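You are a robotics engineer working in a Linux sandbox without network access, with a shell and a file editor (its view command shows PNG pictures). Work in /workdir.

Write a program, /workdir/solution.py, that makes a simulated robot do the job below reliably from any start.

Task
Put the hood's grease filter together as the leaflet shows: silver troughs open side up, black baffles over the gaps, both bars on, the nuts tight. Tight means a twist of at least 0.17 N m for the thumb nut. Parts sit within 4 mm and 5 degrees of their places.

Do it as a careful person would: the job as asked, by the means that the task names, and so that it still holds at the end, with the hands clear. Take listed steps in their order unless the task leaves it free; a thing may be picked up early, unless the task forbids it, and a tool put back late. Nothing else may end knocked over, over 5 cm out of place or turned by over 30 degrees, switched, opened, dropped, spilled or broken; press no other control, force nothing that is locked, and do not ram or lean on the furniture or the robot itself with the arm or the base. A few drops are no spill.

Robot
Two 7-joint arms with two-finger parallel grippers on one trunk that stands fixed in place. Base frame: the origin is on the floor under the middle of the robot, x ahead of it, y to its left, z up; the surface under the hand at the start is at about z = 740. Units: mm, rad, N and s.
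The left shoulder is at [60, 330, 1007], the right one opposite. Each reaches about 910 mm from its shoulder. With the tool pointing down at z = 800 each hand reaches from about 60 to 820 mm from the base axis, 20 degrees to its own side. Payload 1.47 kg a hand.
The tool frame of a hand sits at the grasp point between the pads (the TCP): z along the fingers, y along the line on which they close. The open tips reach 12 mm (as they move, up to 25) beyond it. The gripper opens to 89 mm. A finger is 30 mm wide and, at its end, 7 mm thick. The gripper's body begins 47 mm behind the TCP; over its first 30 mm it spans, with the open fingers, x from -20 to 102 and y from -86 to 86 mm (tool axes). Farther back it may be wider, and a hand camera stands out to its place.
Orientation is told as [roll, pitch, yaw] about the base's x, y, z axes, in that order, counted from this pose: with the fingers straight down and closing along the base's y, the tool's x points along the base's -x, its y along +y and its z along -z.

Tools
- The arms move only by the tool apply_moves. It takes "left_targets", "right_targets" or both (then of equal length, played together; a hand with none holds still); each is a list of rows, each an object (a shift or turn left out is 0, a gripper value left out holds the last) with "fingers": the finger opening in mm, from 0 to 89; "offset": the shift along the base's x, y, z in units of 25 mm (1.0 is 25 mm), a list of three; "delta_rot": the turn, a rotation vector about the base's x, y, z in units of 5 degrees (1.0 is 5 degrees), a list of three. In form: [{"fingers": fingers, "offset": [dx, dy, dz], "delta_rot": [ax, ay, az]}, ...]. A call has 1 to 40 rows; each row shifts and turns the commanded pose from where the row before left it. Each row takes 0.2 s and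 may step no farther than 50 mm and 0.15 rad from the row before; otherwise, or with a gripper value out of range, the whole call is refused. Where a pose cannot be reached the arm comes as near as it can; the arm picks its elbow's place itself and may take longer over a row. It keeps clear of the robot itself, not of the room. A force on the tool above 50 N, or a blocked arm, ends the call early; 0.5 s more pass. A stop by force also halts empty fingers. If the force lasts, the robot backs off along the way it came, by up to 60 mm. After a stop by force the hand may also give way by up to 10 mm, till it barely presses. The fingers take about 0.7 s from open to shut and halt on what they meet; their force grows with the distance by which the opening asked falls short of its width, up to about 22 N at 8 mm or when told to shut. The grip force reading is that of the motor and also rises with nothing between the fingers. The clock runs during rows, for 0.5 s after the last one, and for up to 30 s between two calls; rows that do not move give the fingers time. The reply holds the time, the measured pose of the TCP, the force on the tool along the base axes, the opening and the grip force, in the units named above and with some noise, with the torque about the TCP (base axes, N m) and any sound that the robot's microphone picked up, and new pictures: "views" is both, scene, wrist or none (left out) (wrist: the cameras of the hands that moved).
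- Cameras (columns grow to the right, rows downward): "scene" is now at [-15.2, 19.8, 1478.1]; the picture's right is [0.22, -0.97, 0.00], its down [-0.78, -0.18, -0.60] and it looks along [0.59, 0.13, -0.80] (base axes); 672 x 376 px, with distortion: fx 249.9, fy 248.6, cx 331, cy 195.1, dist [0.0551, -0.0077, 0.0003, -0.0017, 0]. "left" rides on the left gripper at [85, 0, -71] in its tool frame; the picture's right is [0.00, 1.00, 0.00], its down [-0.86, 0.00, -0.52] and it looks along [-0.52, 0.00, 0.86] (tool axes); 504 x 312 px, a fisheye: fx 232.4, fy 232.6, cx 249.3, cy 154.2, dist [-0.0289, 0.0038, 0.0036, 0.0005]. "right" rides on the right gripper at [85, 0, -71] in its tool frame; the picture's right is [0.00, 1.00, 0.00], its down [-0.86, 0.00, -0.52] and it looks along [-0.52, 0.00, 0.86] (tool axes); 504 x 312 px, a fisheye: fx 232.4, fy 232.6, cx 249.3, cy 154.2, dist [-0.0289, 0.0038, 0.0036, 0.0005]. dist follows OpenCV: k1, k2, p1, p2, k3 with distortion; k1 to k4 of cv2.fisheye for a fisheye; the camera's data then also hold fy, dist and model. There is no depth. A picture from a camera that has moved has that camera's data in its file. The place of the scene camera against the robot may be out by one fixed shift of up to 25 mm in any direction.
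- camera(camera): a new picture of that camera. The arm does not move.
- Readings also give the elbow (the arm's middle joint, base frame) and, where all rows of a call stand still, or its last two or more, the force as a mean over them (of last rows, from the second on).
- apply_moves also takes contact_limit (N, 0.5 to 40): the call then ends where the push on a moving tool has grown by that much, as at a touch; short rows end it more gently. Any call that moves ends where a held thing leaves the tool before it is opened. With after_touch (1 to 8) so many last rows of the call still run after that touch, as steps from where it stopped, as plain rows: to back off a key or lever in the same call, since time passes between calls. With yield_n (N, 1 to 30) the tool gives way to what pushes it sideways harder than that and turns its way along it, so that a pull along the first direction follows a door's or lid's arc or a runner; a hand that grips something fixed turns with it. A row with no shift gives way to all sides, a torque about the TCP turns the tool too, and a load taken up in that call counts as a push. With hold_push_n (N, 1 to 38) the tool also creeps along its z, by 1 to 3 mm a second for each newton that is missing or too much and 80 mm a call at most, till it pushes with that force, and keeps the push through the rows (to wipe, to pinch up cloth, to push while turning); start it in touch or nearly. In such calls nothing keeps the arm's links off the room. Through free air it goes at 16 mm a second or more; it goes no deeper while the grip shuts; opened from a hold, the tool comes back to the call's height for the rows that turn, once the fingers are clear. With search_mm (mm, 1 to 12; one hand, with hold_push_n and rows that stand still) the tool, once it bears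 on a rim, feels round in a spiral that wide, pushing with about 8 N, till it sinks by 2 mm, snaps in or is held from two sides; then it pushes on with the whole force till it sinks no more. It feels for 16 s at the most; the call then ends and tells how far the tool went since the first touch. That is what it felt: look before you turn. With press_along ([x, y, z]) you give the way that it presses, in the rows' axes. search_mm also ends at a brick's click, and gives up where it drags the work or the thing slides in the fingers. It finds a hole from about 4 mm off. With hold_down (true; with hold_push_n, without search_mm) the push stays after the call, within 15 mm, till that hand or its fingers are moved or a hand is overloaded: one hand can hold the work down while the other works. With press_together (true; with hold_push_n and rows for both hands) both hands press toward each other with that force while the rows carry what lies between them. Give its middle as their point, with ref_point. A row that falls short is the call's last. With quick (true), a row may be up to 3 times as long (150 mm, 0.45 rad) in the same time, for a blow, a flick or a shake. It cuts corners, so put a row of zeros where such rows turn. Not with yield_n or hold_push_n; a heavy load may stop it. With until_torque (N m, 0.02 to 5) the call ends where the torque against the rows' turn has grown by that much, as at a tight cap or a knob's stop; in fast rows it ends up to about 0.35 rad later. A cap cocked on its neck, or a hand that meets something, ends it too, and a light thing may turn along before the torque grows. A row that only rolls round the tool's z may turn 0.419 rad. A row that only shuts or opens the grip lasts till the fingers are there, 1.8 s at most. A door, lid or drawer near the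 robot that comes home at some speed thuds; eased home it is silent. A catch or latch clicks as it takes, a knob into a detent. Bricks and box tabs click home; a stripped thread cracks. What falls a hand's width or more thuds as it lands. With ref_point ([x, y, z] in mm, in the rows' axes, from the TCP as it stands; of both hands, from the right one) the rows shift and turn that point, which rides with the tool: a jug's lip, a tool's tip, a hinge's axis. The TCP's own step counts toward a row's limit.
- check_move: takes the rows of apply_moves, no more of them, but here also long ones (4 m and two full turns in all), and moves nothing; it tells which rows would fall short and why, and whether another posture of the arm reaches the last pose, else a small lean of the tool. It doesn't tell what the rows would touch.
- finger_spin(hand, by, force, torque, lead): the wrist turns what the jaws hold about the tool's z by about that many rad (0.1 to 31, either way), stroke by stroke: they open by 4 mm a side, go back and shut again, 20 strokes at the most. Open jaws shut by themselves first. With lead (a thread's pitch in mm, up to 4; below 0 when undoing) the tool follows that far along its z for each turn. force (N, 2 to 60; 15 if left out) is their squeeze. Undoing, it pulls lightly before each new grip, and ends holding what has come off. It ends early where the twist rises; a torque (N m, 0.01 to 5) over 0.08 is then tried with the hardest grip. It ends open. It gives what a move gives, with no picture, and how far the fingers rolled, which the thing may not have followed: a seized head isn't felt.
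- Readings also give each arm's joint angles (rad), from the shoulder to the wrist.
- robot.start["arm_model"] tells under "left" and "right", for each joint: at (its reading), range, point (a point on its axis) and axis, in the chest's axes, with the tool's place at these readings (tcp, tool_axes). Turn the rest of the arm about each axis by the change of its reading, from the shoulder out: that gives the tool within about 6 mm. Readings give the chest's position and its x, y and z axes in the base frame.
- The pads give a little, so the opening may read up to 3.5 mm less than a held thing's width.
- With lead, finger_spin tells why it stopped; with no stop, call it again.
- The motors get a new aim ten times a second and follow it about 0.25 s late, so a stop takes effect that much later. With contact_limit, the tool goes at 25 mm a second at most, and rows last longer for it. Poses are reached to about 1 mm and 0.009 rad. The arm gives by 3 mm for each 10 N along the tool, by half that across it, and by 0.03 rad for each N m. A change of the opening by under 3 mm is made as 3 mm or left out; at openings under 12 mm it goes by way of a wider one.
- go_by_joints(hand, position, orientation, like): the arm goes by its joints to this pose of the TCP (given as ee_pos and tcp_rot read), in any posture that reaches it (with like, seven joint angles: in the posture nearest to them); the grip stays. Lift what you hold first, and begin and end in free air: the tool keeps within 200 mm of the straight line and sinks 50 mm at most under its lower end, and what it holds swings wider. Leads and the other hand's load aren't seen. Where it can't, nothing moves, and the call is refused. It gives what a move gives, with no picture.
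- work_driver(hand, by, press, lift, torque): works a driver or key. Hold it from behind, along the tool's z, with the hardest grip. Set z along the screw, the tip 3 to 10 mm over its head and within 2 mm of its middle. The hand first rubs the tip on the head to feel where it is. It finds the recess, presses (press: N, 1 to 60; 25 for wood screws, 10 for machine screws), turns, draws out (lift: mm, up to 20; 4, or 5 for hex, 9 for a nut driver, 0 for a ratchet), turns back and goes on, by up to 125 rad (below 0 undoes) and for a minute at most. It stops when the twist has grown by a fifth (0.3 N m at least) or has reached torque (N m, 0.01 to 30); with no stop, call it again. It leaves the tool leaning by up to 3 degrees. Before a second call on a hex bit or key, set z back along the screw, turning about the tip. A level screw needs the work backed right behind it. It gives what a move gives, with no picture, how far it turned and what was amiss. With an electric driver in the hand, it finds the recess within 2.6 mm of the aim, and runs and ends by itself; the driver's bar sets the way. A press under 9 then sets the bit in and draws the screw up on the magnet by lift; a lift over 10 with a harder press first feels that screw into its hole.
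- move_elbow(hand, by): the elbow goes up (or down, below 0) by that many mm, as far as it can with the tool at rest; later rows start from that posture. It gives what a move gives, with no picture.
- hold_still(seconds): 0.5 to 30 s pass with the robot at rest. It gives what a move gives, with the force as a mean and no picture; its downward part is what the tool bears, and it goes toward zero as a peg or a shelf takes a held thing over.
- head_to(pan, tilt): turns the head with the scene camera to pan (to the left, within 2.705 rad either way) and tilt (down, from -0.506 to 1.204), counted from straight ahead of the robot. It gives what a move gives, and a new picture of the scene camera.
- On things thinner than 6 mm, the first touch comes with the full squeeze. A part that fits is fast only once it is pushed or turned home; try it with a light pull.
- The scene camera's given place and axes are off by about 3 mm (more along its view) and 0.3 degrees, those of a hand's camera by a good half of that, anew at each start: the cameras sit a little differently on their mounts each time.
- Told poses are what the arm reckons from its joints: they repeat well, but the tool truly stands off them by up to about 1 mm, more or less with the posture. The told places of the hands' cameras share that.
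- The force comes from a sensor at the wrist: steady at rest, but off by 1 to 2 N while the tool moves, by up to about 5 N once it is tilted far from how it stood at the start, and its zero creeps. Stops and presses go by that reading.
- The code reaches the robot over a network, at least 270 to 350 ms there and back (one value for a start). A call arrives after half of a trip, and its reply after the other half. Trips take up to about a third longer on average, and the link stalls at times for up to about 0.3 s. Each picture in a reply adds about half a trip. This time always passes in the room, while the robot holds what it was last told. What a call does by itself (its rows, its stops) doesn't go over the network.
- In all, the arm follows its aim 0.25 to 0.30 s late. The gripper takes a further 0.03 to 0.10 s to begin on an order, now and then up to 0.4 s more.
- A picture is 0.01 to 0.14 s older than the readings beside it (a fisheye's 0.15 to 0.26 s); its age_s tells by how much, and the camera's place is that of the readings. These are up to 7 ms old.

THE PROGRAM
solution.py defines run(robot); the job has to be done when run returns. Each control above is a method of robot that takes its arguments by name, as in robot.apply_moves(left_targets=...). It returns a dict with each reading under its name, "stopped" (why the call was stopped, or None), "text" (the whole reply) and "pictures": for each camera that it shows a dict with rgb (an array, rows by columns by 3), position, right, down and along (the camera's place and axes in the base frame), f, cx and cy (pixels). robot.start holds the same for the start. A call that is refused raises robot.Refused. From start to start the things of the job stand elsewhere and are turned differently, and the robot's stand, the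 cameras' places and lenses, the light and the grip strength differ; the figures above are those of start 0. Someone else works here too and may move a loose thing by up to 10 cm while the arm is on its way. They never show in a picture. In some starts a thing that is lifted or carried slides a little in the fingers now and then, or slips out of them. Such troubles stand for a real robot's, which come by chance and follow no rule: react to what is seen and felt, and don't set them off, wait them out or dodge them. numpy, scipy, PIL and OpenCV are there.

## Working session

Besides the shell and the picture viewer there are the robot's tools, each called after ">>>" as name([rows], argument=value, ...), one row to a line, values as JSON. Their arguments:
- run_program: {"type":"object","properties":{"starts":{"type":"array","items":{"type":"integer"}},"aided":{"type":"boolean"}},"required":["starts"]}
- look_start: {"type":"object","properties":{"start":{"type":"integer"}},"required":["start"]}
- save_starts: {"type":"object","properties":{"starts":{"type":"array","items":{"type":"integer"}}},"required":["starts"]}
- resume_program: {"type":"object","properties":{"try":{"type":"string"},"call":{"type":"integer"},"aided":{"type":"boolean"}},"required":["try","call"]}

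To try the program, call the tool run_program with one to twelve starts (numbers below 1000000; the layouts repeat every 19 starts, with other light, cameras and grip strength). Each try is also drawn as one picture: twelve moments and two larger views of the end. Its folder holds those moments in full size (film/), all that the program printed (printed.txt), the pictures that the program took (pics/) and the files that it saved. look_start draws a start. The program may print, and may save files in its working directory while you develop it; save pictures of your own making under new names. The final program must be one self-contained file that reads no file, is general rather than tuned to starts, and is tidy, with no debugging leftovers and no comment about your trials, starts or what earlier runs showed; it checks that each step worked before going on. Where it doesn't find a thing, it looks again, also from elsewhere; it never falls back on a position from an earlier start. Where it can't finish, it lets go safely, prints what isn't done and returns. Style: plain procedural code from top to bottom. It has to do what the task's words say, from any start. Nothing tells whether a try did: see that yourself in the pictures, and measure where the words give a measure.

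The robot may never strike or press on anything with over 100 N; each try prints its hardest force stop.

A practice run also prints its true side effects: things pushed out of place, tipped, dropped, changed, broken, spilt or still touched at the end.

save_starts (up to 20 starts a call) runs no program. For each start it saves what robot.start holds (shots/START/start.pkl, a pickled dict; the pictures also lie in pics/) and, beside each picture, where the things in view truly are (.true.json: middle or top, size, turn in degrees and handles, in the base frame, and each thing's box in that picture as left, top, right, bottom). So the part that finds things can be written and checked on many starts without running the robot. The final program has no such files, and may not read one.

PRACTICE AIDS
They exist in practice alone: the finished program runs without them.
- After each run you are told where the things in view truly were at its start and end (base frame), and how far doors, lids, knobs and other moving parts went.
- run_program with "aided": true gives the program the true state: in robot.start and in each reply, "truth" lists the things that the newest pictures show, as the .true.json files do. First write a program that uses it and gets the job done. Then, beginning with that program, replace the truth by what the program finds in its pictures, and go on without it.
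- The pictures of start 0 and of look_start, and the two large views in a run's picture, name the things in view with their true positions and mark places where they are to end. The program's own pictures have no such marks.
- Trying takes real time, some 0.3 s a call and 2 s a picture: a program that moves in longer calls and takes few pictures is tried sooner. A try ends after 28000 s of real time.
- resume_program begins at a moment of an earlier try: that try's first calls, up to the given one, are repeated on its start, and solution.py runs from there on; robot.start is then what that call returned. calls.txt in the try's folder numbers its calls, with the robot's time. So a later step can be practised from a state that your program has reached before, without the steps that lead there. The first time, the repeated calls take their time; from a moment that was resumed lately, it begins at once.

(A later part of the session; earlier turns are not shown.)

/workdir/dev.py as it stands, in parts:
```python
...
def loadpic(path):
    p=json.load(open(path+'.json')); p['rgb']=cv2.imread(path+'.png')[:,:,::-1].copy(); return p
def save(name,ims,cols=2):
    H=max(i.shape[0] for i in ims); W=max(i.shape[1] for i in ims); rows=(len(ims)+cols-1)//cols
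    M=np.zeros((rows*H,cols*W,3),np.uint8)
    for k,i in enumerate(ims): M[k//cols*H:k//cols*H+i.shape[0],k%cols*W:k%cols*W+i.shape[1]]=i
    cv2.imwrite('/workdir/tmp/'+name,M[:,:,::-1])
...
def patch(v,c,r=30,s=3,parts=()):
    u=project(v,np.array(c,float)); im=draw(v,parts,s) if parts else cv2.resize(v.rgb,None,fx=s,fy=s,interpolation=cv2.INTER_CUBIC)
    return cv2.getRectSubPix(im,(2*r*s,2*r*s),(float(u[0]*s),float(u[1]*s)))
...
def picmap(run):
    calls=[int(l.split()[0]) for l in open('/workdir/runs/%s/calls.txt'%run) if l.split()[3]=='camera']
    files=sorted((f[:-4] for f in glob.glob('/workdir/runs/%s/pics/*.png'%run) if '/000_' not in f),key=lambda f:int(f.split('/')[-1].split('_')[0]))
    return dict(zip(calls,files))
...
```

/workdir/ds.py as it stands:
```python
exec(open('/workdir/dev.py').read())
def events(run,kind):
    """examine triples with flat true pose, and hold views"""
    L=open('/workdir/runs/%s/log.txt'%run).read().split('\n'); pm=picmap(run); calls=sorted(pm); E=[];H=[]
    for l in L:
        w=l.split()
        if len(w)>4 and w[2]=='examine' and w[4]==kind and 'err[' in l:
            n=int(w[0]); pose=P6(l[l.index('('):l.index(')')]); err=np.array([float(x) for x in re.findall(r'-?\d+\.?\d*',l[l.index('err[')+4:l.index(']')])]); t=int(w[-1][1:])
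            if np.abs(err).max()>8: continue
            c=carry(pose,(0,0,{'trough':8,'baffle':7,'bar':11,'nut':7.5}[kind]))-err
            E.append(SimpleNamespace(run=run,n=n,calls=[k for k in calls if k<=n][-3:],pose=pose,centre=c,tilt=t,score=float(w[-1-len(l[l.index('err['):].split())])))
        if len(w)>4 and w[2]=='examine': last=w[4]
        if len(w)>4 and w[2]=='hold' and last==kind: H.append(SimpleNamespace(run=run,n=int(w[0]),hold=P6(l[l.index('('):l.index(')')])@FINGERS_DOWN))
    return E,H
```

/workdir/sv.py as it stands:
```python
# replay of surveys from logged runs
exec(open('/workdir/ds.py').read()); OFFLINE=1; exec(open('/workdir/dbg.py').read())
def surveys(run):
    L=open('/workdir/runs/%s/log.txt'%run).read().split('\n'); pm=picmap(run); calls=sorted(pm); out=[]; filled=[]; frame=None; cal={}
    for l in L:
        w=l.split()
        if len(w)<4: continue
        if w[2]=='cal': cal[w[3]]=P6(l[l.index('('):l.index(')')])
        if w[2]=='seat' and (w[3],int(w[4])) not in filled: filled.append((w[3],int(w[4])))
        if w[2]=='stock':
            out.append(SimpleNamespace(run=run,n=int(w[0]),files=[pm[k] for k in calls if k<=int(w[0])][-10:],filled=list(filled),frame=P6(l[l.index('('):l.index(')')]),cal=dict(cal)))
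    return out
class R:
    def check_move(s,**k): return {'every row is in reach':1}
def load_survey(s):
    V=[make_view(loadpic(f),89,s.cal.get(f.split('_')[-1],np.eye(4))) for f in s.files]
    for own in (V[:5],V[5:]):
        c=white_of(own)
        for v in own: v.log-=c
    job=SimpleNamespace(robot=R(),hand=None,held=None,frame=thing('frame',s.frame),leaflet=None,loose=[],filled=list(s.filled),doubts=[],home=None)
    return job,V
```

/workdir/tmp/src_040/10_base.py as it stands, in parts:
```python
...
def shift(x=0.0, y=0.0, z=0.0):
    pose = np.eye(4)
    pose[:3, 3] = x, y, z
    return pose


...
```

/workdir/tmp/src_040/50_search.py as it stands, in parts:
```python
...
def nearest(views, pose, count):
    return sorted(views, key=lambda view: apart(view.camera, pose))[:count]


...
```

>>> run_program(starts=[400,401,402,403,404,405,406,407])

```text
start 400: the program ran to its end; ended at 2117 s after 795 calls; force stops 0; side effects: none; picture: runs/040_start400/film.png
truly, at the start (base frame, mm): filter frame middle [581.0, 11.0, 759.0], turned 10.0 degrees; silver trough middle [458.0, 247.0, 755.0], turned -146.0 degrees; silver trough middle [565.0, 265.0, 756.0], turned 0.0 degrees; silver trough middle [625.0, 265.0, 756.0], turned 0.0 degrees; silver trough middle [685.0, 265.0, 756.0], turned 0.0 degrees; silver trough middle [745.0, 265.0, 756.0], turned 0.0 degrees; black baffle middle [565.0, -240.0, 755.0], turned -176.0 degrees; black baffle middle [615.0, -283.0, 755.0], turned 1.0 degrees; black baffle middle [673.0, -243.0, 755.0], turned -174.0 degrees; black baffle middle [735.0, -279.0, 755.0], turned 1.0 degrees; clamp bar middle [630.0, 403.0, 759.0], turned 0.0 degrees; clamp bar middle [623.0, -420.0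, 759.0], turned 1.0 degrees; thumb nut middle [678.0, -370.0, 755.0], turned -179.0 degrees; thumb nut middle [494.0, -261.0, 755.0], turned -89.0 degrees; thumb nut middle [446.0, -259.0, 752.0], turned -86.0 degrees; thumb nut middle [478.0, -354.0, 755.0], turned -174.0 degrees
truly, at the end (base frame, mm): filter frame middle [575.0, 12.0, 759.0], turned 10.0 degrees; silver trough middle [670.0, 28.0, 752.0], turned -170.0 degrees; silver trough middle [622.0, 20.0, 752.0], turned 10.0 degrees; silver trough middle [575.0, 12.0, 752.0], turned 10.0 degrees; silver trough middle [528.0, 4.0, 752.0], turned 10.0 degrees; silver trough middle [481.0, -4.0, 752.0], turned 10.0 degrees; black baffle middle [646.0, 25.0, 757.0], turned -170.0 degrees; black baffle middle [599.0, 16.0, 757.0], turned 9.0 degrees; black baffle middle [551.0, 8.0, 757.0], turned -170.0 degrees; black baffle middle [505.0, 0.0, 757.0], turned 9.0 degrees; clamp bar middle [561.0, 95.0, 775.0], turned 10.0 degrees; clamp bar middle [590.0, -71.0, 775.0], turned 10.0 degrees; thumb nut middle [440.0, 75.0, 777.0], turned -157.0 degrees; thumb nut middle [468.0, -93.0, 777.0], turned -74.0 degrees; thumb nut middle [682.0, 117.0, 777.0], turned 7.0 degrees; thumb nut middle [711.0, -51.0, 777.0], turned -67.0 degrees
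Setback: the bar is no longer where it was
Setback: dropped
Setback: the left arm was stopped: stopped in row 6 (left hand): the held thing left the tool; the commanded pose is now the measured one
Setback: dropped
Setback: the right arm was stopped: stopped in row 8 (right hand): the held thing left the tool; the commanded pose is now the measured one
The filter is assembled and its nuts are tight.

start 401: the program ran to its end; ended at 2358 s after 910 calls; force stops 0; side effects: none; picture: runs/040_start401/film.png
truly, at the start (base frame, mm): filter frame middle [655.0, 10.0, 759.0], turned 163.0 degrees; silver trough middle [525.0, 279.0, 756.0], turned -1.0 degrees; silver trough middle [585.0, 278.0, 756.0], turned -1.0 degrees; silver trough middle [645.0, 278.0, 756.0], turned -1.0 degrees; silver trough middle [705.0, 277.0, 756.0], turned -1.0 degrees; silver trough middle [765.0, 276.0, 756.0], turned -1.0 degrees; black baffle middle [602.0, -258.0, 755.0], turned 1.0 degrees; black baffle middle [662.0, -257.0, 755.0], turned 1.0 degrees; black baffle middle [736.0, -235.0, 755.0], turned -177.0 degrees; black baffle middle [782.0, -254.0, 755.0], turned 1.0 degrees; clamp bar middle [728.0, 405.0, 759.0], turned 176.0 degrees; clamp bar middle [522.0, -387.0, 759.0], turned 0.0 degrees; thumb nut middle [546.0, -171.0, 755.0], turned -15.0 degrees; thumb nut middle [507.0, -165.0, 755.0], turned -149.0 degrees; thumb nut middle [507.0, -228.0, 755.0], turned -93.0 degrees; thumb nut middle [539.0, -276.0, 755.0], turned -32.0 degrees
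truly, at the end (base frame, mm): filter frame middle [569.0, 19.0, 759.0], turned 163.0 degrees; silver trough middle [661.0, -9.0, 752.0], turned -17.0 degrees; silver trough middle [615.0, 5.0, 752.0], turned -17.0 degrees; silver trough middle [569.0, 19.0, 752.0], turned -17.0 degrees; silver trough middle [523.0, 33.0, 752.0], turned 163.0 degrees; silver trough middle [478.0, 47.0, 752.0], turned -17.0 degrees; black baffle middle [639.0, -2.0, 757.0], turned -17.0 degrees; black baffle middle [594.0, 12.0, 757.0], turned -17.0 degrees; black baffle middle [548.0, 25.0, 757.0], turned 163.0 degrees; black baffle middle [502.0, 40.0, 757.0], turned -17.0 degrees; clamp bar middle [595.0, 100.0, 775.0], turned 163.0 degrees; clamp bar middle [545.0, -62.0, 775.0], turned -17.0 degrees; thumb nut middle [712.0, 65.0, 777.0], turned -37.0 degrees; thumb nut middle [427.0, -26.0, 777.0], turned -50.0 degrees; thumb nut middle [662.0, -98.0, 777.0], turned 5.0 degrees; thumb nut middle [476.0, 137.0, 777.0], turned -86.0 degrees
Setback: dropped
Setback: dropped
Setback: the baffle is not where it was seen
Setback: dropped
Setback: dropped
Setback: dropped
Setback: the nut does not get tight
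The filter is assembled and its nuts are tight.

start 402: the program ran to its end; ended at 1949 s after 705 calls; force stops 0; side effects: none; picture: runs/040_start402/film.png
truly, at the start (base frame, mm): filter frame middle [682.0, 91.0, 759.0], turned -84.0 degrees; silver trough middle [605.0, 365.0, 756.0], turned 0.0 degrees; silver trough middle [665.0, 365.0, 756.0], turned 0.0 degrees; silver trough middle [725.0, 365.0, 756.0], turned 0.0 degrees; silver trough middle [785.0, 365.0, 756.0], turned 0.0 degrees; silver trough middle [851.0, 442.0, 756.0], turned 15.0 degrees; black baffle middle [646.0, -183.0, 755.0], turned 0.0 degrees; black baffle middle [706.0, -182.0, 755.0], turned 0.0 degrees; black baffle middle [766.0, -182.0, 755.0], turned 0.0 degrees; black baffle middle [826.0, -181.0, 755.0], turned 0.0 degrees; clamp bar middle [627.0, 510.0, 759.0], turned -175.0 degrees; clamp bar middle [770.0, -323.0, 759.0], turned 175.0 degrees; thumb nut middle [586.0, -103.0, 755.0], turned -90.0 degrees; thumb nut middle [897.0, -230.0, 747.0], turned 94.0 degrees; thumb nut middle [573.0, -190.0, 755.0], turned -46.0 degrees; thumb nut middle [587.0, -268.0, 755.0], turned -90.0 degrees
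truly, at the end (base frame, mm): filter frame middle [676.0, 88.0, 759.0], turned -84.0 degrees; silver trough middle [664.0, 183.0, 752.0], turned 96.0 degrees; silver trough middle [670.0, 136.0, 752.0], turned 97.0 degrees; silver trough middle [676.0, 88.0, 752.0], turned 96.0 degrees; silver trough middle [681.0, 40.0, 752.0], turned 96.0 degrees; silver trough middle [686.0, -8.0, 752.0], turned 96.0 degrees; black baffle middle [683.0, 15.0, 757.0], turned -84.0 degrees; black baffle middle [678.0, 63.0, 757.0], turned -84.0 degrees; black baffle middle [667.0, 161.0, 757.0], turned 97.0 degrees; black baffle middle [672.0, 112.0, 757.0], turned -83.0 degrees; clamp bar middle [760.0, 97.0, 775.0], turned 96.0 degrees; clamp bar middle [591.0, 79.0, 775.0], turned -84.0 degrees; thumb nut middle [578.0, 201.0, 777.0], turned 7.0 degrees; thumb nut middle [747.0, 220.0, 777.0], turned 174.0 degrees; thumb nut middle [774.0, -25.0, 777.0], turned 3.0 degrees; thumb nut middle [605.0, -44.0, 777.0], turned -115.0 degrees
Setback: dropped
Setback: dropped
The filter is assembled and its nuts are tight.

start 403: the program ran to its end; ended at 2151 s after 893 calls; force stops 0; side effects: none; picture: runs/040_start403/film.png
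truly, at the start (base frame, mm): filter frame middle [629.0, 41.0, 759.0], turned -170.0 degrees; silver trough middle [502.0, 320.0, 756.0], turned -1.0 degrees; silver trough middle [562.0, 320.0, 756.0], turned -1.0 degrees; silver trough middle [622.0, 319.0, 756.0], turned -1.0 degrees; silver trough middle [797.0, 376.0, 753.0], turned 2.0 degrees; silver trough middle [742.0, 318.0, 756.0], turned -1.0 degrees; black baffle middle [538.0, -240.0, 755.0], turned 8.0 degrees; black baffle middle [597.0, -233.0, 755.0], turned 8.0 degrees; black baffle middle [657.0, -225.0, 755.0], turned 8.0 degrees; black baffle middle [725.0, -218.0, 755.0], turned -176.0 degrees; clamp bar middle [628.0, 457.0, 759.0], turned -1.0 degrees; clamp bar middle [621.0, -369.0, 759.0], turned 8.0 degrees; thumb nut middle [459.0, -180.0, 755.0], turned -30.0 degrees; thumb nut middle [475.0, -224.0, 755.0], turned -82.0 degrees; thumb nut middle [494.0, -284.0, 755.0], turned -165.0 degrees; thumb nut middle [452.0, -372.0, 751.0], turned 11.0 degrees
truly, at the end (base frame, mm): filter frame middle [623.0, 41.0, 759.0], turned -170.0 degrees; silver trough middle [717.0, 58.0, 752.0], turned 10.0 degrees; silver trough middle [670.0, 49.0, 752.0], turned 10.0 degrees; silver trough middle [623.0, 41.0, 752.0], turned 10.0 degrees; silver trough middle [529.0, 25.0, 752.0], turned 10.0 degrees; silver trough middle [575.0, 33.0, 752.0], turned 10.0 degrees; black baffle middle [693.0, 54.0, 757.0], turned 10.0 degrees; black baffle middle [648.0, 45.0, 757.0], turned 10.0 degrees; black baffle middle [600.0, 38.0, 757.0], turned 10.0 degrees; black baffle middle [553.0, 29.0, 757.0], turned -170.0 degrees; clamp bar middle [608.0, 124.0, 775.0], turned 10.0 degrees; clamp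 bar middle [638.0, -42.0, 775.0], turned 10.0 degrees; thumb nut middle [759.0, -21.0, 777.0], turned -84.0 degrees; thumb nut middle [487.0, 103.0, 777.0], turned 96.0 degrees; thumb nut middle [516.0, -64.0, 777.0], turned -160.0 degrees; thumb nut middle [729.0, 146.0, 777.0], turned -139.0 degrees
Setback: the fingers did not get hold of the trough
Setback: the trough is not where it was seen
Setback: dropped
Setback: dropped
Setback: dropped
The filter is assembled and its nuts are tight.

start 404: the program ran to its end; ended at 1358 s after 707 calls; force stops 0; side effects: none; picture: runs/040_start404/film.png
truly, at the start (base frame, mm): filter frame middle [572.0, 91.0, 759.0], turned -90.0 degrees; silver trough middle [486.0, 375.0, 756.0], turned -3.0 degrees; silver trough middle [546.0, 372.0, 756.0], turned -3.0 degrees; silver trough middle [606.0, 368.0, 756.0], turned -3.0 degrees; silver trough middle [665.0, 365.0, 756.0], turned -3.0 degrees; silver trough middle [742.0, 372.0, 756.0], turned -10.0 degrees; black baffle middle [552.0, -172.0, 755.0], turned -3.0 degrees; black baffle middle [611.0, -175.0, 755.0], turned -3.0 degrees; black baffle middle [671.0, -179.0, 755.0], turned -3.0 degrees; black baffle middle [731.0, -182.0, 755.0], turned -3.0 degrees; clamp bar middle [619.0, 506.0, 759.0], turned -3.0 degrees; clamp bar middle [609.0, -313.0, 759.0], turned -3.0 degrees; thumb nut middle [447.0, -75.0, 752.0], turned -98.0 degrees; thumb nut middle [462.0, -142.0, 755.0], turned -8.0 degrees; thumb nut middle [490.0, -198.0, 755.0], turned -93.0 degrees; thumb nut middle [509.0, -96.0, 755.0], turned 141.0 degrees
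truly, at the end (base frame, mm): filter frame middle [573.0, 86.0, 759.0], turned -90.0 degrees; silver trough middle [574.0, 182.0, 752.0], turned 90.0 degrees; silver trough middle [574.0, 135.0, 752.0], turned 90.0 degrees; silver trough middle [574.0, 86.0, 752.0], turned 90.0 degrees; silver trough middle [574.0, 39.0, 752.0], turned 90.0 degrees; silver trough middle [695.0, 240.0, 762.0], turned 86.0 degrees; black baffle middle [552.0, -172.0, 755.0], turned -3.0 degrees; black baffle middle [611.0, -175.0, 755.0], turned -3.0 degrees; black baffle middle [671.0, -179.0, 755.0], turned -3.0 degrees; black baffle middle [731.0, -182.0, 755.0], turned -3.0 degrees; clamp bar middle [619.0, 506.0, 759.0], turned -3.0 degrees; clamp bar middle [609.0, -313.0, 759.0], turned -3.0 degrees; thumb nut middle [447.0, -75.0, 752.0], turned -98.0 degrees; thumb nut middle [462.0, -142.0, 755.0], turned -8.0 degrees; thumb nut middle [490.0, -198.0, 755.0], turned -93.0 degrees; thumb nut middle [509.0, -96.0, 755.0], turned 141.0 degrees
Setback: dropped
Setback: dropped
Setback: dropped
Setback: the trough is not where it was seen
Setback: the trough is not where it was seen
Setback: the fingers did not get hold of the trough
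Setback: the trough is not where it was seen
Setback: the trough is not where it was seen
Setback: the trough is not where it was seen
Setback: the trough is not where it was seen
Setback: the trough is no longer where it was
Setback: the fingers did not get hold of the trough
Setback: the trough is not where it was seen
Setback: the fingers did not get hold of the trough
Setback: the trough is not where it was seen
Setback: the trough is not where it was seen
Setback: the trough is not where it was seen

start 405: the program ran to its end; ended at 2157 s after 797 calls; force stops 0; side effects: none; picture: runs/040_start405/film.png
truly, at the start (base frame, mm): filter frame middle [591.0, 38.0, 759.0], turned -91.0 degrees; silver trough middle [488.0, 308.0, 756.0], turned 3.0 degrees; silver trough middle [548.0, 311.0, 756.0], turned 3.0 degrees; silver trough middle [608.0, 314.0, 756.0], turned 3.0 degrees; silver trough middle [667.0, 317.0, 756.0], turned 3.0 degrees; silver trough middle [727.0, 320.0, 756.0], turned 3.0 degrees; black baffle middle [551.0, -235.0, 755.0], turned 5.0 degrees; black baffle middle [611.0, -230.0, 755.0], turned 5.0 degrees; black baffle middle [671.0, -225.0, 755.0], turned 5.0 degrees; black baffle middle [731.0, -221.0, 755.0], turned 5.0 degrees; clamp bar middle [606.0, 452.0, 759.0], turned 3.0 degrees; clamp bar middle [627.0, -367.0, 759.0], turned 5.0 degrees; thumb nut middle [460.0, -143.0, 755.0], turned -66.0 degrees; thumb nut middle [460.0, -199.0, 755.0], turned -37.0 degrees; thumb nut middle [445.0, -270.0, 752.0], turned 92.0 degrees; thumb nut middle [456.0, -323.0, 751.0], turned 84.0 degrees
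truly, at the end (base frame, mm): filter frame middle [590.0, 40.0, 759.0], turned -90.0 degrees; silver trough middle [590.0, 136.0, 752.0], turned 90.0 degrees; silver trough middle [590.0, 87.0, 752.0], turned 90.0 degrees; silver trough middle [589.0, 40.0, 752.0], turned 90.0 degrees; silver trough middle [590.0, -8.0, 752.0], turned 90.0 degrees; silver trough middle [590.0, -56.0, 752.0], turned 90.0 degrees; black baffle middle [590.0, -32.0, 757.0], turned -91.0 degrees; black baffle middle [591.0, 14.0, 757.0], turned -90.0 degrees; black baffle middle [591.0, 62.0, 757.0], turned -90.0 degrees; black baffle middle [591.0, 111.0, 757.0], turned -90.0 degrees; clamp bar middle [674.0, 40.0, 775.0], turned -90.0 degrees; clamp bar middle [505.0, 41.0, 775.0], turned 90.0 degrees; thumb nut middle [505.0, -83.0, 777.0], turned 169.0 degrees; thumb nut middle [675.0, -83.0, 777.0], turned -63.0 degrees; thumb nut middle [676.0, 163.0, 777.0], turned -98.0 degrees; thumb nut middle [506.0, 163.0, 777.0], turned 173.0 degrees
Setback: the right arm was stopped: stopped in row 4 (right hand): the held thing left the tool; the commanded pose is now the measured one
Setback: dropped
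Setback: dropped
Setback: dropped
Setback: dropped
Setback: dropped
The filter is assembled and its nuts are tight.

start 406: the program ran to its end; ended at 1823 s after 697 calls; force stops 0; side effects: none; picture: runs/040_start406/film.png
truly, at the start (base frame, mm): filter frame middle [589.0, 57.0, 759.0], turned -175.0 degrees; silver trough middle [485.0, 293.0, 756.0], turned -177.0 degrees; silver trough middle [557.0, 323.0, 756.0], turned 3.0 degrees; silver trough middle [617.0, 327.0, 756.0], turned 3.0 degrees; silver trough middle [677.0, 330.0, 756.0], turned 3.0 degrees; silver trough middle [737.0, 333.0, 756.0], turned 3.0 degrees; black baffle middle [565.0, -235.0, 755.0], turned 0.0 degrees; black baffle middle [625.0, -235.0, 755.0], turned 0.0 degrees; black baffle middle [685.0, -235.0, 755.0], turned 0.0 degrees; black baffle middle [745.0, -235.0, 755.0], turned 0.0 degrees; clamp bar middle [638.0, 461.0, 759.0], turned 7.0 degrees; clamp bar middle [524.0, -370.0, 759.0], turned -1.0 degrees; thumb nut middle [476.0, -137.0, 755.0], turned 47.0 degrees; thumb nut middle [461.0, -320.0, 749.0], turned -136.0 degrees; thumb nut middle [746.0, -374.0, 755.0], turned 134.0 degrees; thumb nut middle [505.0, -320.0, 755.0], turned -90.0 degrees
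truly, at the end (base frame, mm): filter frame middle [585.0, 53.0, 759.0], turned -174.0 degrees; silver trough middle [680.0, 63.0, 752.0], turned -174.0 degrees; silver trough middle [632.0, 57.0, 752.0], turned 6.0 degrees; silver trough middle [585.0, 52.0, 752.0], turned 6.0 degrees; silver trough middle [537.0, 47.0, 752.0], turned 6.0 degrees; silver trough middle [490.0, 42.0, 752.0], turned 6.0 degrees; black baffle middle [657.0, 61.0, 757.0], turned 6.0 degrees; black baffle middle [610.0, 55.0, 757.0], turned 6.0 degrees; black baffle middle [562.0, 51.0, 757.0], turned 6.0 degrees; black baffle middle [513.0, 45.0, 757.0], turned 6.0 degrees; clamp bar middle [576.0, 137.0, 775.0], turned 6.0 degrees; clamp bar middle [595.0, -32.0, 775.0], turned 7.0 degrees; thumb nut middle [472.0, -45.0, 777.0], turned 81.0 degrees; thumb nut middle [698.0, 151.0, 777.0], turned -68.0 degrees; thumb nut middle [453.0, 124.0, 777.0], turned 102.0 degrees; thumb nut middle [716.0, -18.0, 777.0], turned -144.0 degrees
Setback: the left arm was stopped: stopped in row 4 (left hand): the held thing left the tool; the commanded pose is now the measured one
Setback: dropped
Setback: dropped
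The filter is assembled and its nuts are tight.

start 407: the program ran to its end; ended at 2136 s after 835 calls; force stops 0; side effects: none; picture: runs/040_start407/film.png
truly, at the start (base frame, mm): filter frame middle [582.0, 44.0, 759.0], turned -7.0 degrees; silver trough middle [454.0, 329.0, 752.0], turned 0.0 degrees; silver trough middle [550.0, 286.0, 756.0], turned 3.0 degrees; silver trough middle [625.0, 315.0, 756.0], turned 0.0 degrees; silver trough middle [685.0, 315.0, 756.0], turned 0.0 degrees; silver trough middle [765.0, 265.0, 756.0], turned 176.0 degrees; black baffle middle [565.0, -235.0, 755.0], turned 0.0 degrees; black baffle middle [625.0, -235.0, 755.0], turned 0.0 degrees; black baffle middle [685.0, -235.0, 755.0], turned 0.0 degrees; black baffle middle [745.0, -235.0, 755.0], turned 0.0 degrees; clamp bar middle [630.0, 453.0, 759.0], turned 0.0 degrees; clamp bar middle [630.0, -373.0, 759.0], turned 0.0 degrees; thumb nut middle [459.0, -120.0, 747.0], turned -118.0 degrees; thumb nut middle [473.0, -230.0, 755.0], turned -126.0 degrees; thumb nut middle [463.0, -293.0, 751.0], turned 168.0 degrees; thumb nut middle [509.0, -156.0, 755.0], turned 57.0 degrees
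truly, at the end (base frame, mm): filter frame middle [586.0, 41.0, 759.0], turned -7.0 degrees; silver trough middle [681.0, 29.0, 752.0], turned -7.0 degrees; silver trough middle [634.0, 36.0, 752.0], turned -7.0 degrees; silver trough middle [586.0, 41.0, 752.0], turned -7.0 degrees; silver trough middle [538.0, 46.0, 752.0], turned -7.0 degrees; silver trough middle [490.0, 52.0, 752.0], turned -7.0 degrees; black baffle middle [612.0, 38.0, 757.0], turned -7.0 degrees; black baffle middle [659.0, 32.0, 757.0], turned -7.0 degrees; black baffle middle [563.0, 44.0, 757.0], turned -7.0 degrees; black baffle middle [514.0, 50.0, 757.0], turned -7.0 degrees; clamp bar middle [597.0, 125.0, 775.0], turned -7.0 degrees; clamp bar middle [576.0, -44.0, 775.0], turned -7.0 degrees; thumb nut middle [474.0, 140.0, 777.0], turned -20.0 degrees; thumb nut middle [698.0, -58.0, 777.0], turned -57.0 degrees; thumb nut middle [454.0, -28.0, 777.0], turned -44.0 degrees; thumb nut middle [718.0, 111.0, 777.0], turned 32.0 degrees
Setback: dropped
Setback: dropped
Setback: dropped
Setback: dropped
Setback: dropped
The filter is assembled and its nuts are tight.
```

```bash
cd /workdir; echo == 401; grep -E "SETBACK|DROPPED|slid|stock" runs/040_start401/log.txt | cut -c1-200; tail -14 runs/040_start401/log.txt | cut -c1-200; echo == 403; grep -n -B7 -A1 "SETBACK the" runs/040_start403/log.txt | cut -c1-200
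```

```text
== 401
  24    39 stock frame (656.2 8.8 740.0 | -0.00 0.00 163.22) 1.12 ['1.12', '0.79', '0.67'] leaflet [855. -12.] 0.96 2
  49   103    slid [-93.55673654  16.49657688   0.        ] [436.5, 65.1, 774.5] F[1.4, -0.8, 0.1] T[0.08, -0.04, 0.05] w4.8 
 145   268 DROPPED trough 6 11
 145   268 SETBACK dropped | [548.2, 56.1, 824.3] F[-0.6, -0.7, -0.2] T[0.09, -0.11, 0.02] w55.2 
 168   306 stock frame (569.5 24.4 740.0 | 0.00 -0.00 163.08) 1.14 ['1.14', '0.72', '0.60'] leaflet [855. -12.] 0.96 2
 260   481 DROPPED baffle 3 10
 260   481 SETBACK dropped | [629.0, -78.8, 824.4] F[0.5, -0.3, -0.1] T[0.05, 0.06, 0.03] w56.4 
 283   519 stock frame (568.2 23.6 740.0 | 0.00 0.00 163.16) 1.13 ['1.13', '0.78', '0.76'] leaflet [855. -12.] 0.96 2
 289   534 SETBACK the baffle is not where it was seen | [412.7, 45.3, 825.2] F[-0.7, -0.2, 0.7] T[0.02, -0.11, 0.01] w88.8 
 312   575 stock frame (571.8 22.5 740.0 | 0.00 -0.00 162.87) 1.13 ['1.13', '0.73', '0.71'] leaflet [855. -12.] 0.96 2
 324   603    slid [-10.   0.   0.] [433.2, 61.0, 775.5] F[3.1, -0.6, 0.0] T[0.21, -0.03, 0.16] w5.2 
 394   722 DROPPED baffle 2 11
 394   722 SETBACK dropped | [646.0, -118.8, 823.2] F[0.3, -0.4, 0.0] T[0.08, 0.04, 0.03] w56.4 
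 417   761 stock frame (563.0 23.2 740.0 | 0.00 -0.00 163.09) 1.16 ['1.16', '0.79', '0.78'] leaflet [855. -12.] 0.96 2
 502   917 DROPPED baffle 16 21
 502   917 SETBACK dropped | [420.1, 170.9, 825.0] F[0.3, -0.3, 0.5] T[0.08, 0.03, 0.05] w55.6 
 525   954 stock frame (560.7 23.1 740.0 | -0.00 -0.00 163.39) 1.04 ['1.04', '0.88', '0.74'] leaflet [855. -12.] 0.96 2
 542   987 DROPPED baffle 4 9
 542   987 SETBACK dropped | [447.8, 261.9, 824.5] F[-1.0, -0.3, 0.0] T[0.06, -0.17, 0.01] w56.4 
 565  1024 stock frame (563.4 22.8 740.0 | 0.00 -0.00 163.00) 1.06 ['1.06', '0.83', '0.81'] leaflet [855. -12.] 0.96 2
 776  1911 SETBACK the nut does not get tight | [467.3, 137.3, 824.2] F[1.2, 0.1, 0.1] T[0.01, 0.15, 0.06] w37.7 
 799  1948 stock frame (563.2 20.8 740.0 | 0.00 0.00 162.85) 0.88 ['0.88', '0.75', '0.67'] leaflet [855. -12.] 0.96 2
 901  2341    slid [ 9.28572797e+01 -1.07652585e+01 -2.55069554e-03] [441.7, 59.0, 775.0] F[0.0, -0.9, 0.2] T[0.2, -0.26, -0.02] w8.4 stopped in row 4 (left hand): the force on the tool changed by as 
 884  2316    frame (563.6 21.9 740.1 | 0.00 0.00 162.71) 0.80 
 884  2316    seat nut 3 (0.1 -0.1 1.0 | 0.64 0.72 0.00) 0.80
 888  2322    frame (564.4 20.8 739.9 | -0.00 -0.00 162.78) 0.84 
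 888  2322    seat nut 0 (-0.1 -0.1 0.0 | -0.55 1.06 -0.01) 0.84
 888  2322    seat nut 1 (0.5 0.2 -0.4 | -0.11 2.43 -0.00) 0.91
 888  2322    seat nut 2 (0.0 0.6 -0.9 | -0.72 0.24 -0.00) 0.78
 888  2322    seat nut 3 (0.2 -0.4 -0.2 | -0.46 -0.52 0.00) 0.86
 892  2327    frame (564.4 20.7 739.8 | -0.00 0.00 162.84) 0.84 
 893  2327    grip w5/11 room 2.9 shallow 0.0 exact 0 cost 7.5
 895  2331    near (437.7 59.9 775.7 | 0.00 0.00 72.84) seen 0.81 1.3
 897  2334    aim 0.7 (-0.2 -0.3 0.2 | -0.29 0.00 -0.27)
 899  2338    shut [437.0, 60.2, 774.7] F[-4.2, -0.2, -0.1] T[0.07, -0.18, -0.04] w4.8 
 901  2341    slid [ 9.28572797e+01 -1.07652585e+01 -2.55069554e-03] [441.7, 59.0, 775.0] F[0.0, -0.9, 0.2] T[0.2, -0.26, -0.02] w8.4 stopped in row 4 (left hand): the force on the tool changed by as 
 907  2351    frame (571.4 19.2 739.9 | -0.00 0.00 162.60) 0.81 
== 403
48- 131   229    seat trough 2 (0.2 0.4 -0.0 | 1.98 -0.32 -0.08) 0.80
49- 137   237    forms ['trough 0.83 748', 'baffle 0.75 745', 'sidelong 0.44 741']
50- 137   237 examine left trough (741.9 318.3 748.3 | 0.53 -0.37 89.32) 0.77  
51- 138   237    grip w30/43 room 5.0 shallow 0.0 exact 1 cost -10.5
52- 140   242    near (741.8 303.4 775.7 | 0.00 -0.00 89.32) seen 0.79 0.5
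53- 143   246    aim 0.4 (-0.4 -0.7 -0.4 | -0.11 0.29 0.11)
54- 145   250    shut [741.8, 303.5, 775.4] F[-0.1, -0.1, 0.1] T[0.02, 0.0, 0.0] w0.0 
55: 145   250 SETBACK the fingers did not get hold of the trough | [741.8, 303.5, 775.4] F[-0.1, -0.1, 0.1] T[0.02, 0.0, 0.0] w0.0 
56- 145   250    truth []
57- 169   287 stock frame (553.0 28.7 740.0 | 0.00 -0.00 10.01) 1.37 ['1.37', '0.86', '0.66'] leaflet [800.  40.] 0.94 3
58- 169   287     trough (652,315,747|0.88) (665,53,761|0.50)
59- 169   287     baffle (536,-240,746|1.12) (724,-216,747|1.11) (656,-223,747|1.10) (597,-232,747|1.04)
60- 169   287     bar (620,-368,747|1.04) (627,457,748|0.91)
61- 169   287     nut (494,-282,753|0.90) (476,-224,753|0.90) (452,-370,744|0.86) (456,-182,744|0.85)
62- 177   309    forms ['trough 0.60 759', 'baffle 0.51 752', 'sidelong 0.57 740']
63- 177   309 examine left trough (671.2 48.5 759.4 | -20.76 -1.36 99.88) 0.00  
64: 177   309 SETBACK the trough is not where it was seen | [635.6, 17.6, 837.5] F[0.0, 0.1, 0.2] T[-0.03, 0.0, 0.0] w88.9 
65- 177   309    truth []
```

```bash
cd /workdir && awk '$1>=190' runs/040_start404/log.txt | grep -E "SETBACK|DROPPED|examine|forms|shut|near| trough \(" | cut -c1-150 | head -70
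```

```text
 196   354    forms ['trough 0.84 747', 'baffle 0.75 747', 'sidelong 0.58 745']
 196   354 examine left trough (743.4 371.1 747.4 | 2.64 -0.67 80.35) 0.78  
 199   359    near (741.3 356.2 775.7 | 0.00 -0.00 80.41) seen 0.81 0.1
 204   367    shut [742.2, 356.1, 775.4] F[-0.2, -0.2, 0.1] T[-0.01, -0.04, 0.02] w30.0 
 206   371 DROPPED trough 1 14
 206   371 SETBACK dropped | [702.0, 252.3, 824.3] F[-0.4, -0.1, -0.1] T[-0.02, -0.05, 0.01] w55.1 
 229   406     trough (735,344,746|0.81)
 237   428    forms ['trough 0.81 748', 'baffle 0.70 753', 'sidelong 0.57 744']
 237   428 examine left trough (734.4 345.0 748.2 | 1.79 -0.12 86.24) 0.75  
 240   433    near (733.8 330.1 775.7 | 0.00 -0.00 86.27) seen 0.80 0.0
 244   440    shut [734.0, 329.9, 775.4] F[0.0, 0.0, -0.1] T[-0.04, -0.02, 0.02] w30.0 
 246   444 DROPPED trough 4 13
 246   444 SETBACK dropped | [663.4, 146.7, 824.4] F[-0.2, -0.5, -0.2] T[0.04, -0.02, 0.01] w55.1 
 269   482     trough (575,115,761|0.67)
 277   503    forms ['trough 0.61 760', 'baffle 0.66 757', 'sidelong 0.77 738']
 277   503 examine left trough (579.6 112.2 738.7 | 2.88 -0.51 0.43) 0.79  FORM sidelong
 277   503 SETBACK the trough is not where it was seen | [605.9, 80.2, 836.9] F[-0.5, 0.0, 0.1] T[-0.05, -0.08, 0.01] w88.9 
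 300   546     trough (576,162,766|0.65)
 308   566    forms ['trough 0.65 751', 'baffle 0.67 758', 'sidelong 0.74 744']
 308   566 examine left trough (580.4 163.0 744.1 | 10.45 -3.84 -0.44) 0.76  FORM sidelong
 308   566 SETBACK the trough is not where it was seen | [606.2, 127.6, 841.8] F[-0.3, 0.1, 0.1] T[-0.05, -0.05, 0.01] w88.9 
 331   604     trough (573,163,761|0.64)
 339   626    forms ['trough 0.64 753', 'baffle 0.65 753', 'sidelong 0.71 738']
 339   626 examine left trough (576.6 159.5 738.4 | 3.09 -1.77 -0.22) 0.75  FORM sidelong
 342   631    near (594.6 157.9 777.7 | -0.00 0.00 179.61) seen 0.81 3.9
 345   641    shut [594.4, 158.5, 777.3] F[-0.2, 1.8, 0.3] T[0.01, -0.12, 0.14] w21.7 
 345   641 SETBACK the fingers did not get hold of the trough | [594.4, 158.5, 777.3] F[-0.2, 1.8, 0.3] T[0.01, -0.12, 0.14] w21.7 
 369   681     trough (580,208,759|0.68)
 377   702    forms ['trough 0.75 747', 'baffle 0.68 744', 'sidelong 0.69 748']
 377   702 examine left trough (580.4 211.5 747.6 | 17.39 -1.40 0.39) 0.72  
 377   702 SETBACK the trough is not where it was seen | [611.0, 173.2, 834.5] F[-0.2, 0.0, 0.2] T[-0.05, -0.05, 0.03] w88.9 
 400   742     trough (574,113,757|0.58)
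 408   762    forms ['trough 0.65 743', 'baffle 0.66 753', 'sidelong 0.70 731']
 408   762 examine left trough (572.5 107.6 731.6 | -7.15 0.83 0.22) 0.90  FORM sidelong
 408   762 SETBACK the trough is not where it was seen | [605.8, 78.8, 833.2] F[-0.1, 0.1, 0.2] T[-0.05, -0.03, 0.03] w88.9 
 431   802     trough (574,67,763|0.56)
 439   825    forms ['trough 0.63 750', 'baffle 0.61 753', 'sidelong 0.77 740']
 439   825 examine left trough (580.1 62.9 740.4 | 3.02 -1.51 -0.36) 0.79  FORM sidelong
 439   825 SETBACK the trough is not where it was seen | [603.7, 31.9, 837.8] F[-0.3, 0.3, -0.1] T[-0.07, -0.05, 0.03] w88.5 
 462   865     trough (584,242,739|0.39)
 470   887    forms ['trough 0.49 745', 'baffle 0.49 741', 'sidelong 0.43 738']
 470   887 examine left trough (587.6 246.3 741.1 | 2.12 -1.94 -179.88) 0.49  FORM baffle
 470   887 SETBACK the trough is not where it was seen | [613.3, 207.0, 823.9] F[0.0, -0.1, -0.4] T[-0.02, -0.04, 0.03] w88.9 
 493   925     trough (576,162,765|0.66)
 501   947    forms ['trough 0.70 756', 'baffle 0.66 759', 'sidelong 0.78 738']
 501   947 examine left trough (576.8 156.2 738.1 | -4.86 -1.46 0.12) 0.81  FORM sidelong
 504   955    near (580.1 158.7 799.4 | 0.00 0.00 60.00) seen 0.80 7.7
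 504   955 SETBACK the trough is no longer where it was | [580.4, 157.0, 854.4] F[-0.1, 0.1, 0.0] T[-0.03, -0.04, 0.04] w0.0 
 527   992     trough (574,66,761|0.59)
 535  1013    forms ['trough 0.61 750', 'baffle 0.61 754', 'sidelong 0.73 738']
 535  1013 examine left trough (576.8 63.3 738.7 | 3.89 -1.92 -0.26) 0.75  FORM sidelong
 538  1019    near (595.0 61.5 777.7 | -0.00 0.00 179.70) seen 0.77 3.2
 543  1032    shut [595.7, 61.6, 777.3] F[0.3, 2.9, 0.1] T[-0.02, -0.03, 0.11] w21.7 
 543  1032 SETBACK the fingers did not get hold of the trough | [595.7, 61.6, 777.3] F[0.3, 2.9, 0.1] T[-0.02, -0.03, 0.11] w21.7 
 567  1072     trough (575,113,763|0.64)
 575  1094    forms ['trough 0.64 749', 'baffle 0.61 762', 'sidelong 0.74 741']
 575  1094 examine left trough (579.8 113.7 741.9 | 9.40 -2.92 -0.57) 0.76  FORM sidelong
 575  1094 SETBACK the trough is not where it was seen | [605.9, 78.6, 839.3] F[-0.1, 0.2, -0.1] T[-0.06, -0.04, 0.03] w88.9 
 598  1138     trough (576,161,765|0.69)
 606  1158    forms ['trough 0.60 761', 'baffle 0.66 753', 'sidelong 0.77 737']
 606  1158 examine left trough (576.8 155.0 737.4 | -6.17 -0.96 0.10) 0.79  FORM sidelong
 609  1164    near (595.3 157.8 777.7 | 0.00 0.00 179.93) seen 0.82 0.4
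 613  1175    shut [595.3, 158.2, 777.6] F[-0.1, -0.4, 0.1] T[-0.04, -0.05, 0.11] w21.7 
 613  1175 SETBACK the fingers did not get hold of the trough | [595.3, 158.2, 777.6] F[-0.1, -0.4, 0.1] T[-0.04, -0.05, 0.11] w21.7 
 637  1213     trough (572,134,748|0.92)
 645  1235    forms ['trough 0.84 744', 'baffle 0.82 748', 'sidelong 0.49 737']
 645  1235 examine left trough (575.4 134.0 744.5 | -3.97 0.06 -0.22) 0.84  
 645  1235 SETBACK the trough is not where it was seen | [602.4, 99.0, 824.3] F[-0.2, 0.2, -0.3] T[-0.06, -0.05, 0.05] w88.9 
 668  1273     trough (574,86,752|0.92)
 676  1294    forms ['trough 0.86 744', 'baffle 0.77 749', 'sidelong 0.58 747']
```

```bash
cd /workdir && cat > t36.py <<'EOF'
exec(open('sv.py').read())
s=surveys('040_start404')[-1]; job,V=load_survey(s); c=(695,240,760)
ims=[patch(v,c,70,3) for v in nearest(V,shift(*c),3)]
pm=picmap('040_start401'); ks=sorted(pm)[-5:]
save('a.png',ims+[put(loadpic(pm[k])['rgb'],k) for k in ks[:2]+ks[-1:]],3)
EOF
python3 t36.py; sed -n '899,903p' runs/040_start401/calls.txt; grep -E "^ *(89[0-9]|90[0-9]) " runs/040_start401/joints.txt | cut -c1-90; grep -A3 stock runs/040_start403/log.txt | cut -c1-150 | grep -E "trough|stock"; grep "examine left trough" runs/040_start403/log.txt | cut -c1-100
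```

```text
899 2338.4 s apply_moves
900 2339.7 s apply_moves
901 2341.2 s apply_moves
902 2343.1 s apply_moves
903 2344.8 s apply_moves
 891 apply left [510.6, 84.2, 860.6] [-0.004, 0.002, 2.836] [0.445, 0.269, 0.058, 2.025, -
 894 apply left [437.6, 60.7, 830.2] [0.005, 0.0, 1.276] [0.335, 0.194, 0.286, 2.239, -0.0
 896 apply left [437.1, 59.7, 807.6] [-0.004, -0.002, 1.267] [0.344, 0.243, 0.279, 2.258, 
 897 apply left [438.1, 59.9, 807.5] [0.005, 0.0, 1.276] [0.342, 0.248, 0.279, 2.248, -0.1
 898 apply left [437.9, 59.8, 775.0] [0.005, 0.0, 1.276] [0.354, 0.325, 0.262, 2.258, -0.1
 899 apply left [437.0, 60.2, 774.7] [0.007, 0.0, 1.274] [0.354, 0.325, 0.262, 2.26, -0.14
 900 apply left [437.9, 59.8, 775.2] [-0.002, -0.002, 1.276] [0.358, 0.321, 0.258, 2.265, 
 901 apply left [441.7, 59.0, 775.0] [0.003, -0.004, 1.272] [0.354, 0.333, 0.258, 2.244, -
 902 apply left [441.0, 59.4, 775.8] [0.002, 0.005, 1.273] [0.347, 0.328, 0.264, 2.253, -0
 903 apply left [441.0, 59.5, 823.7] [0.0, 0.005, 1.273] [0.325, 0.215, 0.295, 2.238, -0.0
 904 apply left [583.9, -31.9, 860.4] [0.004, -0.007, 2.841] [0.581, 0.675, 0.031, 1.393, 
 906 apply left [513.9, 84.1, 859.5] [0.002, 0.004, 2.845] [0.485, 0.279, 0.012, 2.012, -0
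 908 apply left [514.0, 84.0, 859.5] [0.0, 0.002, 2.845] [0.485, 0.281, 0.012, 2.011, -0.0
 909 apply left [399.9, 400.0, 1000.5] [-0.007, 0.002, 1.571] [0.264, -0.487, -0.396, 2.36
  24    41 stock frame (630.0 40.2 740.0 | -0.00 0.00 9.37) 1.11 ['1.11', '0.75', '0.73'] leaflet [800.  40.] 0.94 3
  24    41     trough (505,319,747|0.87) (624,318,745|0.86) (568,319,745|0.78) (746,317,745|0.75) (797,376,741|0.52)
 169   287 stock frame (553.0 28.7 740.0 | 0.00 -0.00 10.01) 1.37 ['1.37', '0.86', '0.66'] leaflet [800.  40.] 0.94 3
 169   287     trough (652,315,747|0.88) (665,53,761|0.50)
 200   348 stock frame (553.2 29.2 740.0 | -0.00 0.00 10.17) 1.38 ['1.38', '0.88', '0.85'] leaflet [800.  40.] 0.94 3
 200   348     trough (653,316,744|0.84) (794,376,741|0.56)
 339   572 stock frame (552.7 28.6 740.0 | 0.00 -0.00 9.99) 1.26 ['1.26', '0.81', '0.77'] leaflet [800.  40.] 0.94 3
 339   572     trough 
 647  1407 stock frame (552.9 27.8 740.0 | 0.00 0.00 9.93) 0.96 ['0.96', '0.71', '0.66'] leaflet [800.  40.] 0.94 3
 647  1407     trough 
 689  1488 stock frame (553.6 27.5 740.0 | -0.00 0.00 9.69) 0.99 ['0.99', '0.77', '0.68'] leaflet [800.  40.] 0.94 3
 689  1488     trough 
  63   120 examine left trough (501.3 320.9 748.6 | 2.71 -0.37 89.43) 0.77  
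  88   158 examine left trough (561.5 320.1 748.3 | 1.24 -0.41 89.42) 0.76  
 114   202 examine left trough (621.7 319.0 748.7 | 0.96 -0.57 89.36) 0.77  
 137   237 examine left trough (741.9 318.3 748.3 | 0.53 -0.37 89.32) 0.77  
 177   309 examine left trough (671.2 48.5 759.4 | -20.76 -1.36 99.88) 0.00  
 208   369 examine left trough (652.8 315.4 748.5 | -0.09 -0.37 95.80) 0.76  
 230   403 examine left trough (793.9 376.3 746.9 | 20.02 -0.63 91.56) 0.74  
 250   435 examine left trough (412.2 254.3 739.2 | 2.43 -0.71 89.91) 0.73  
```

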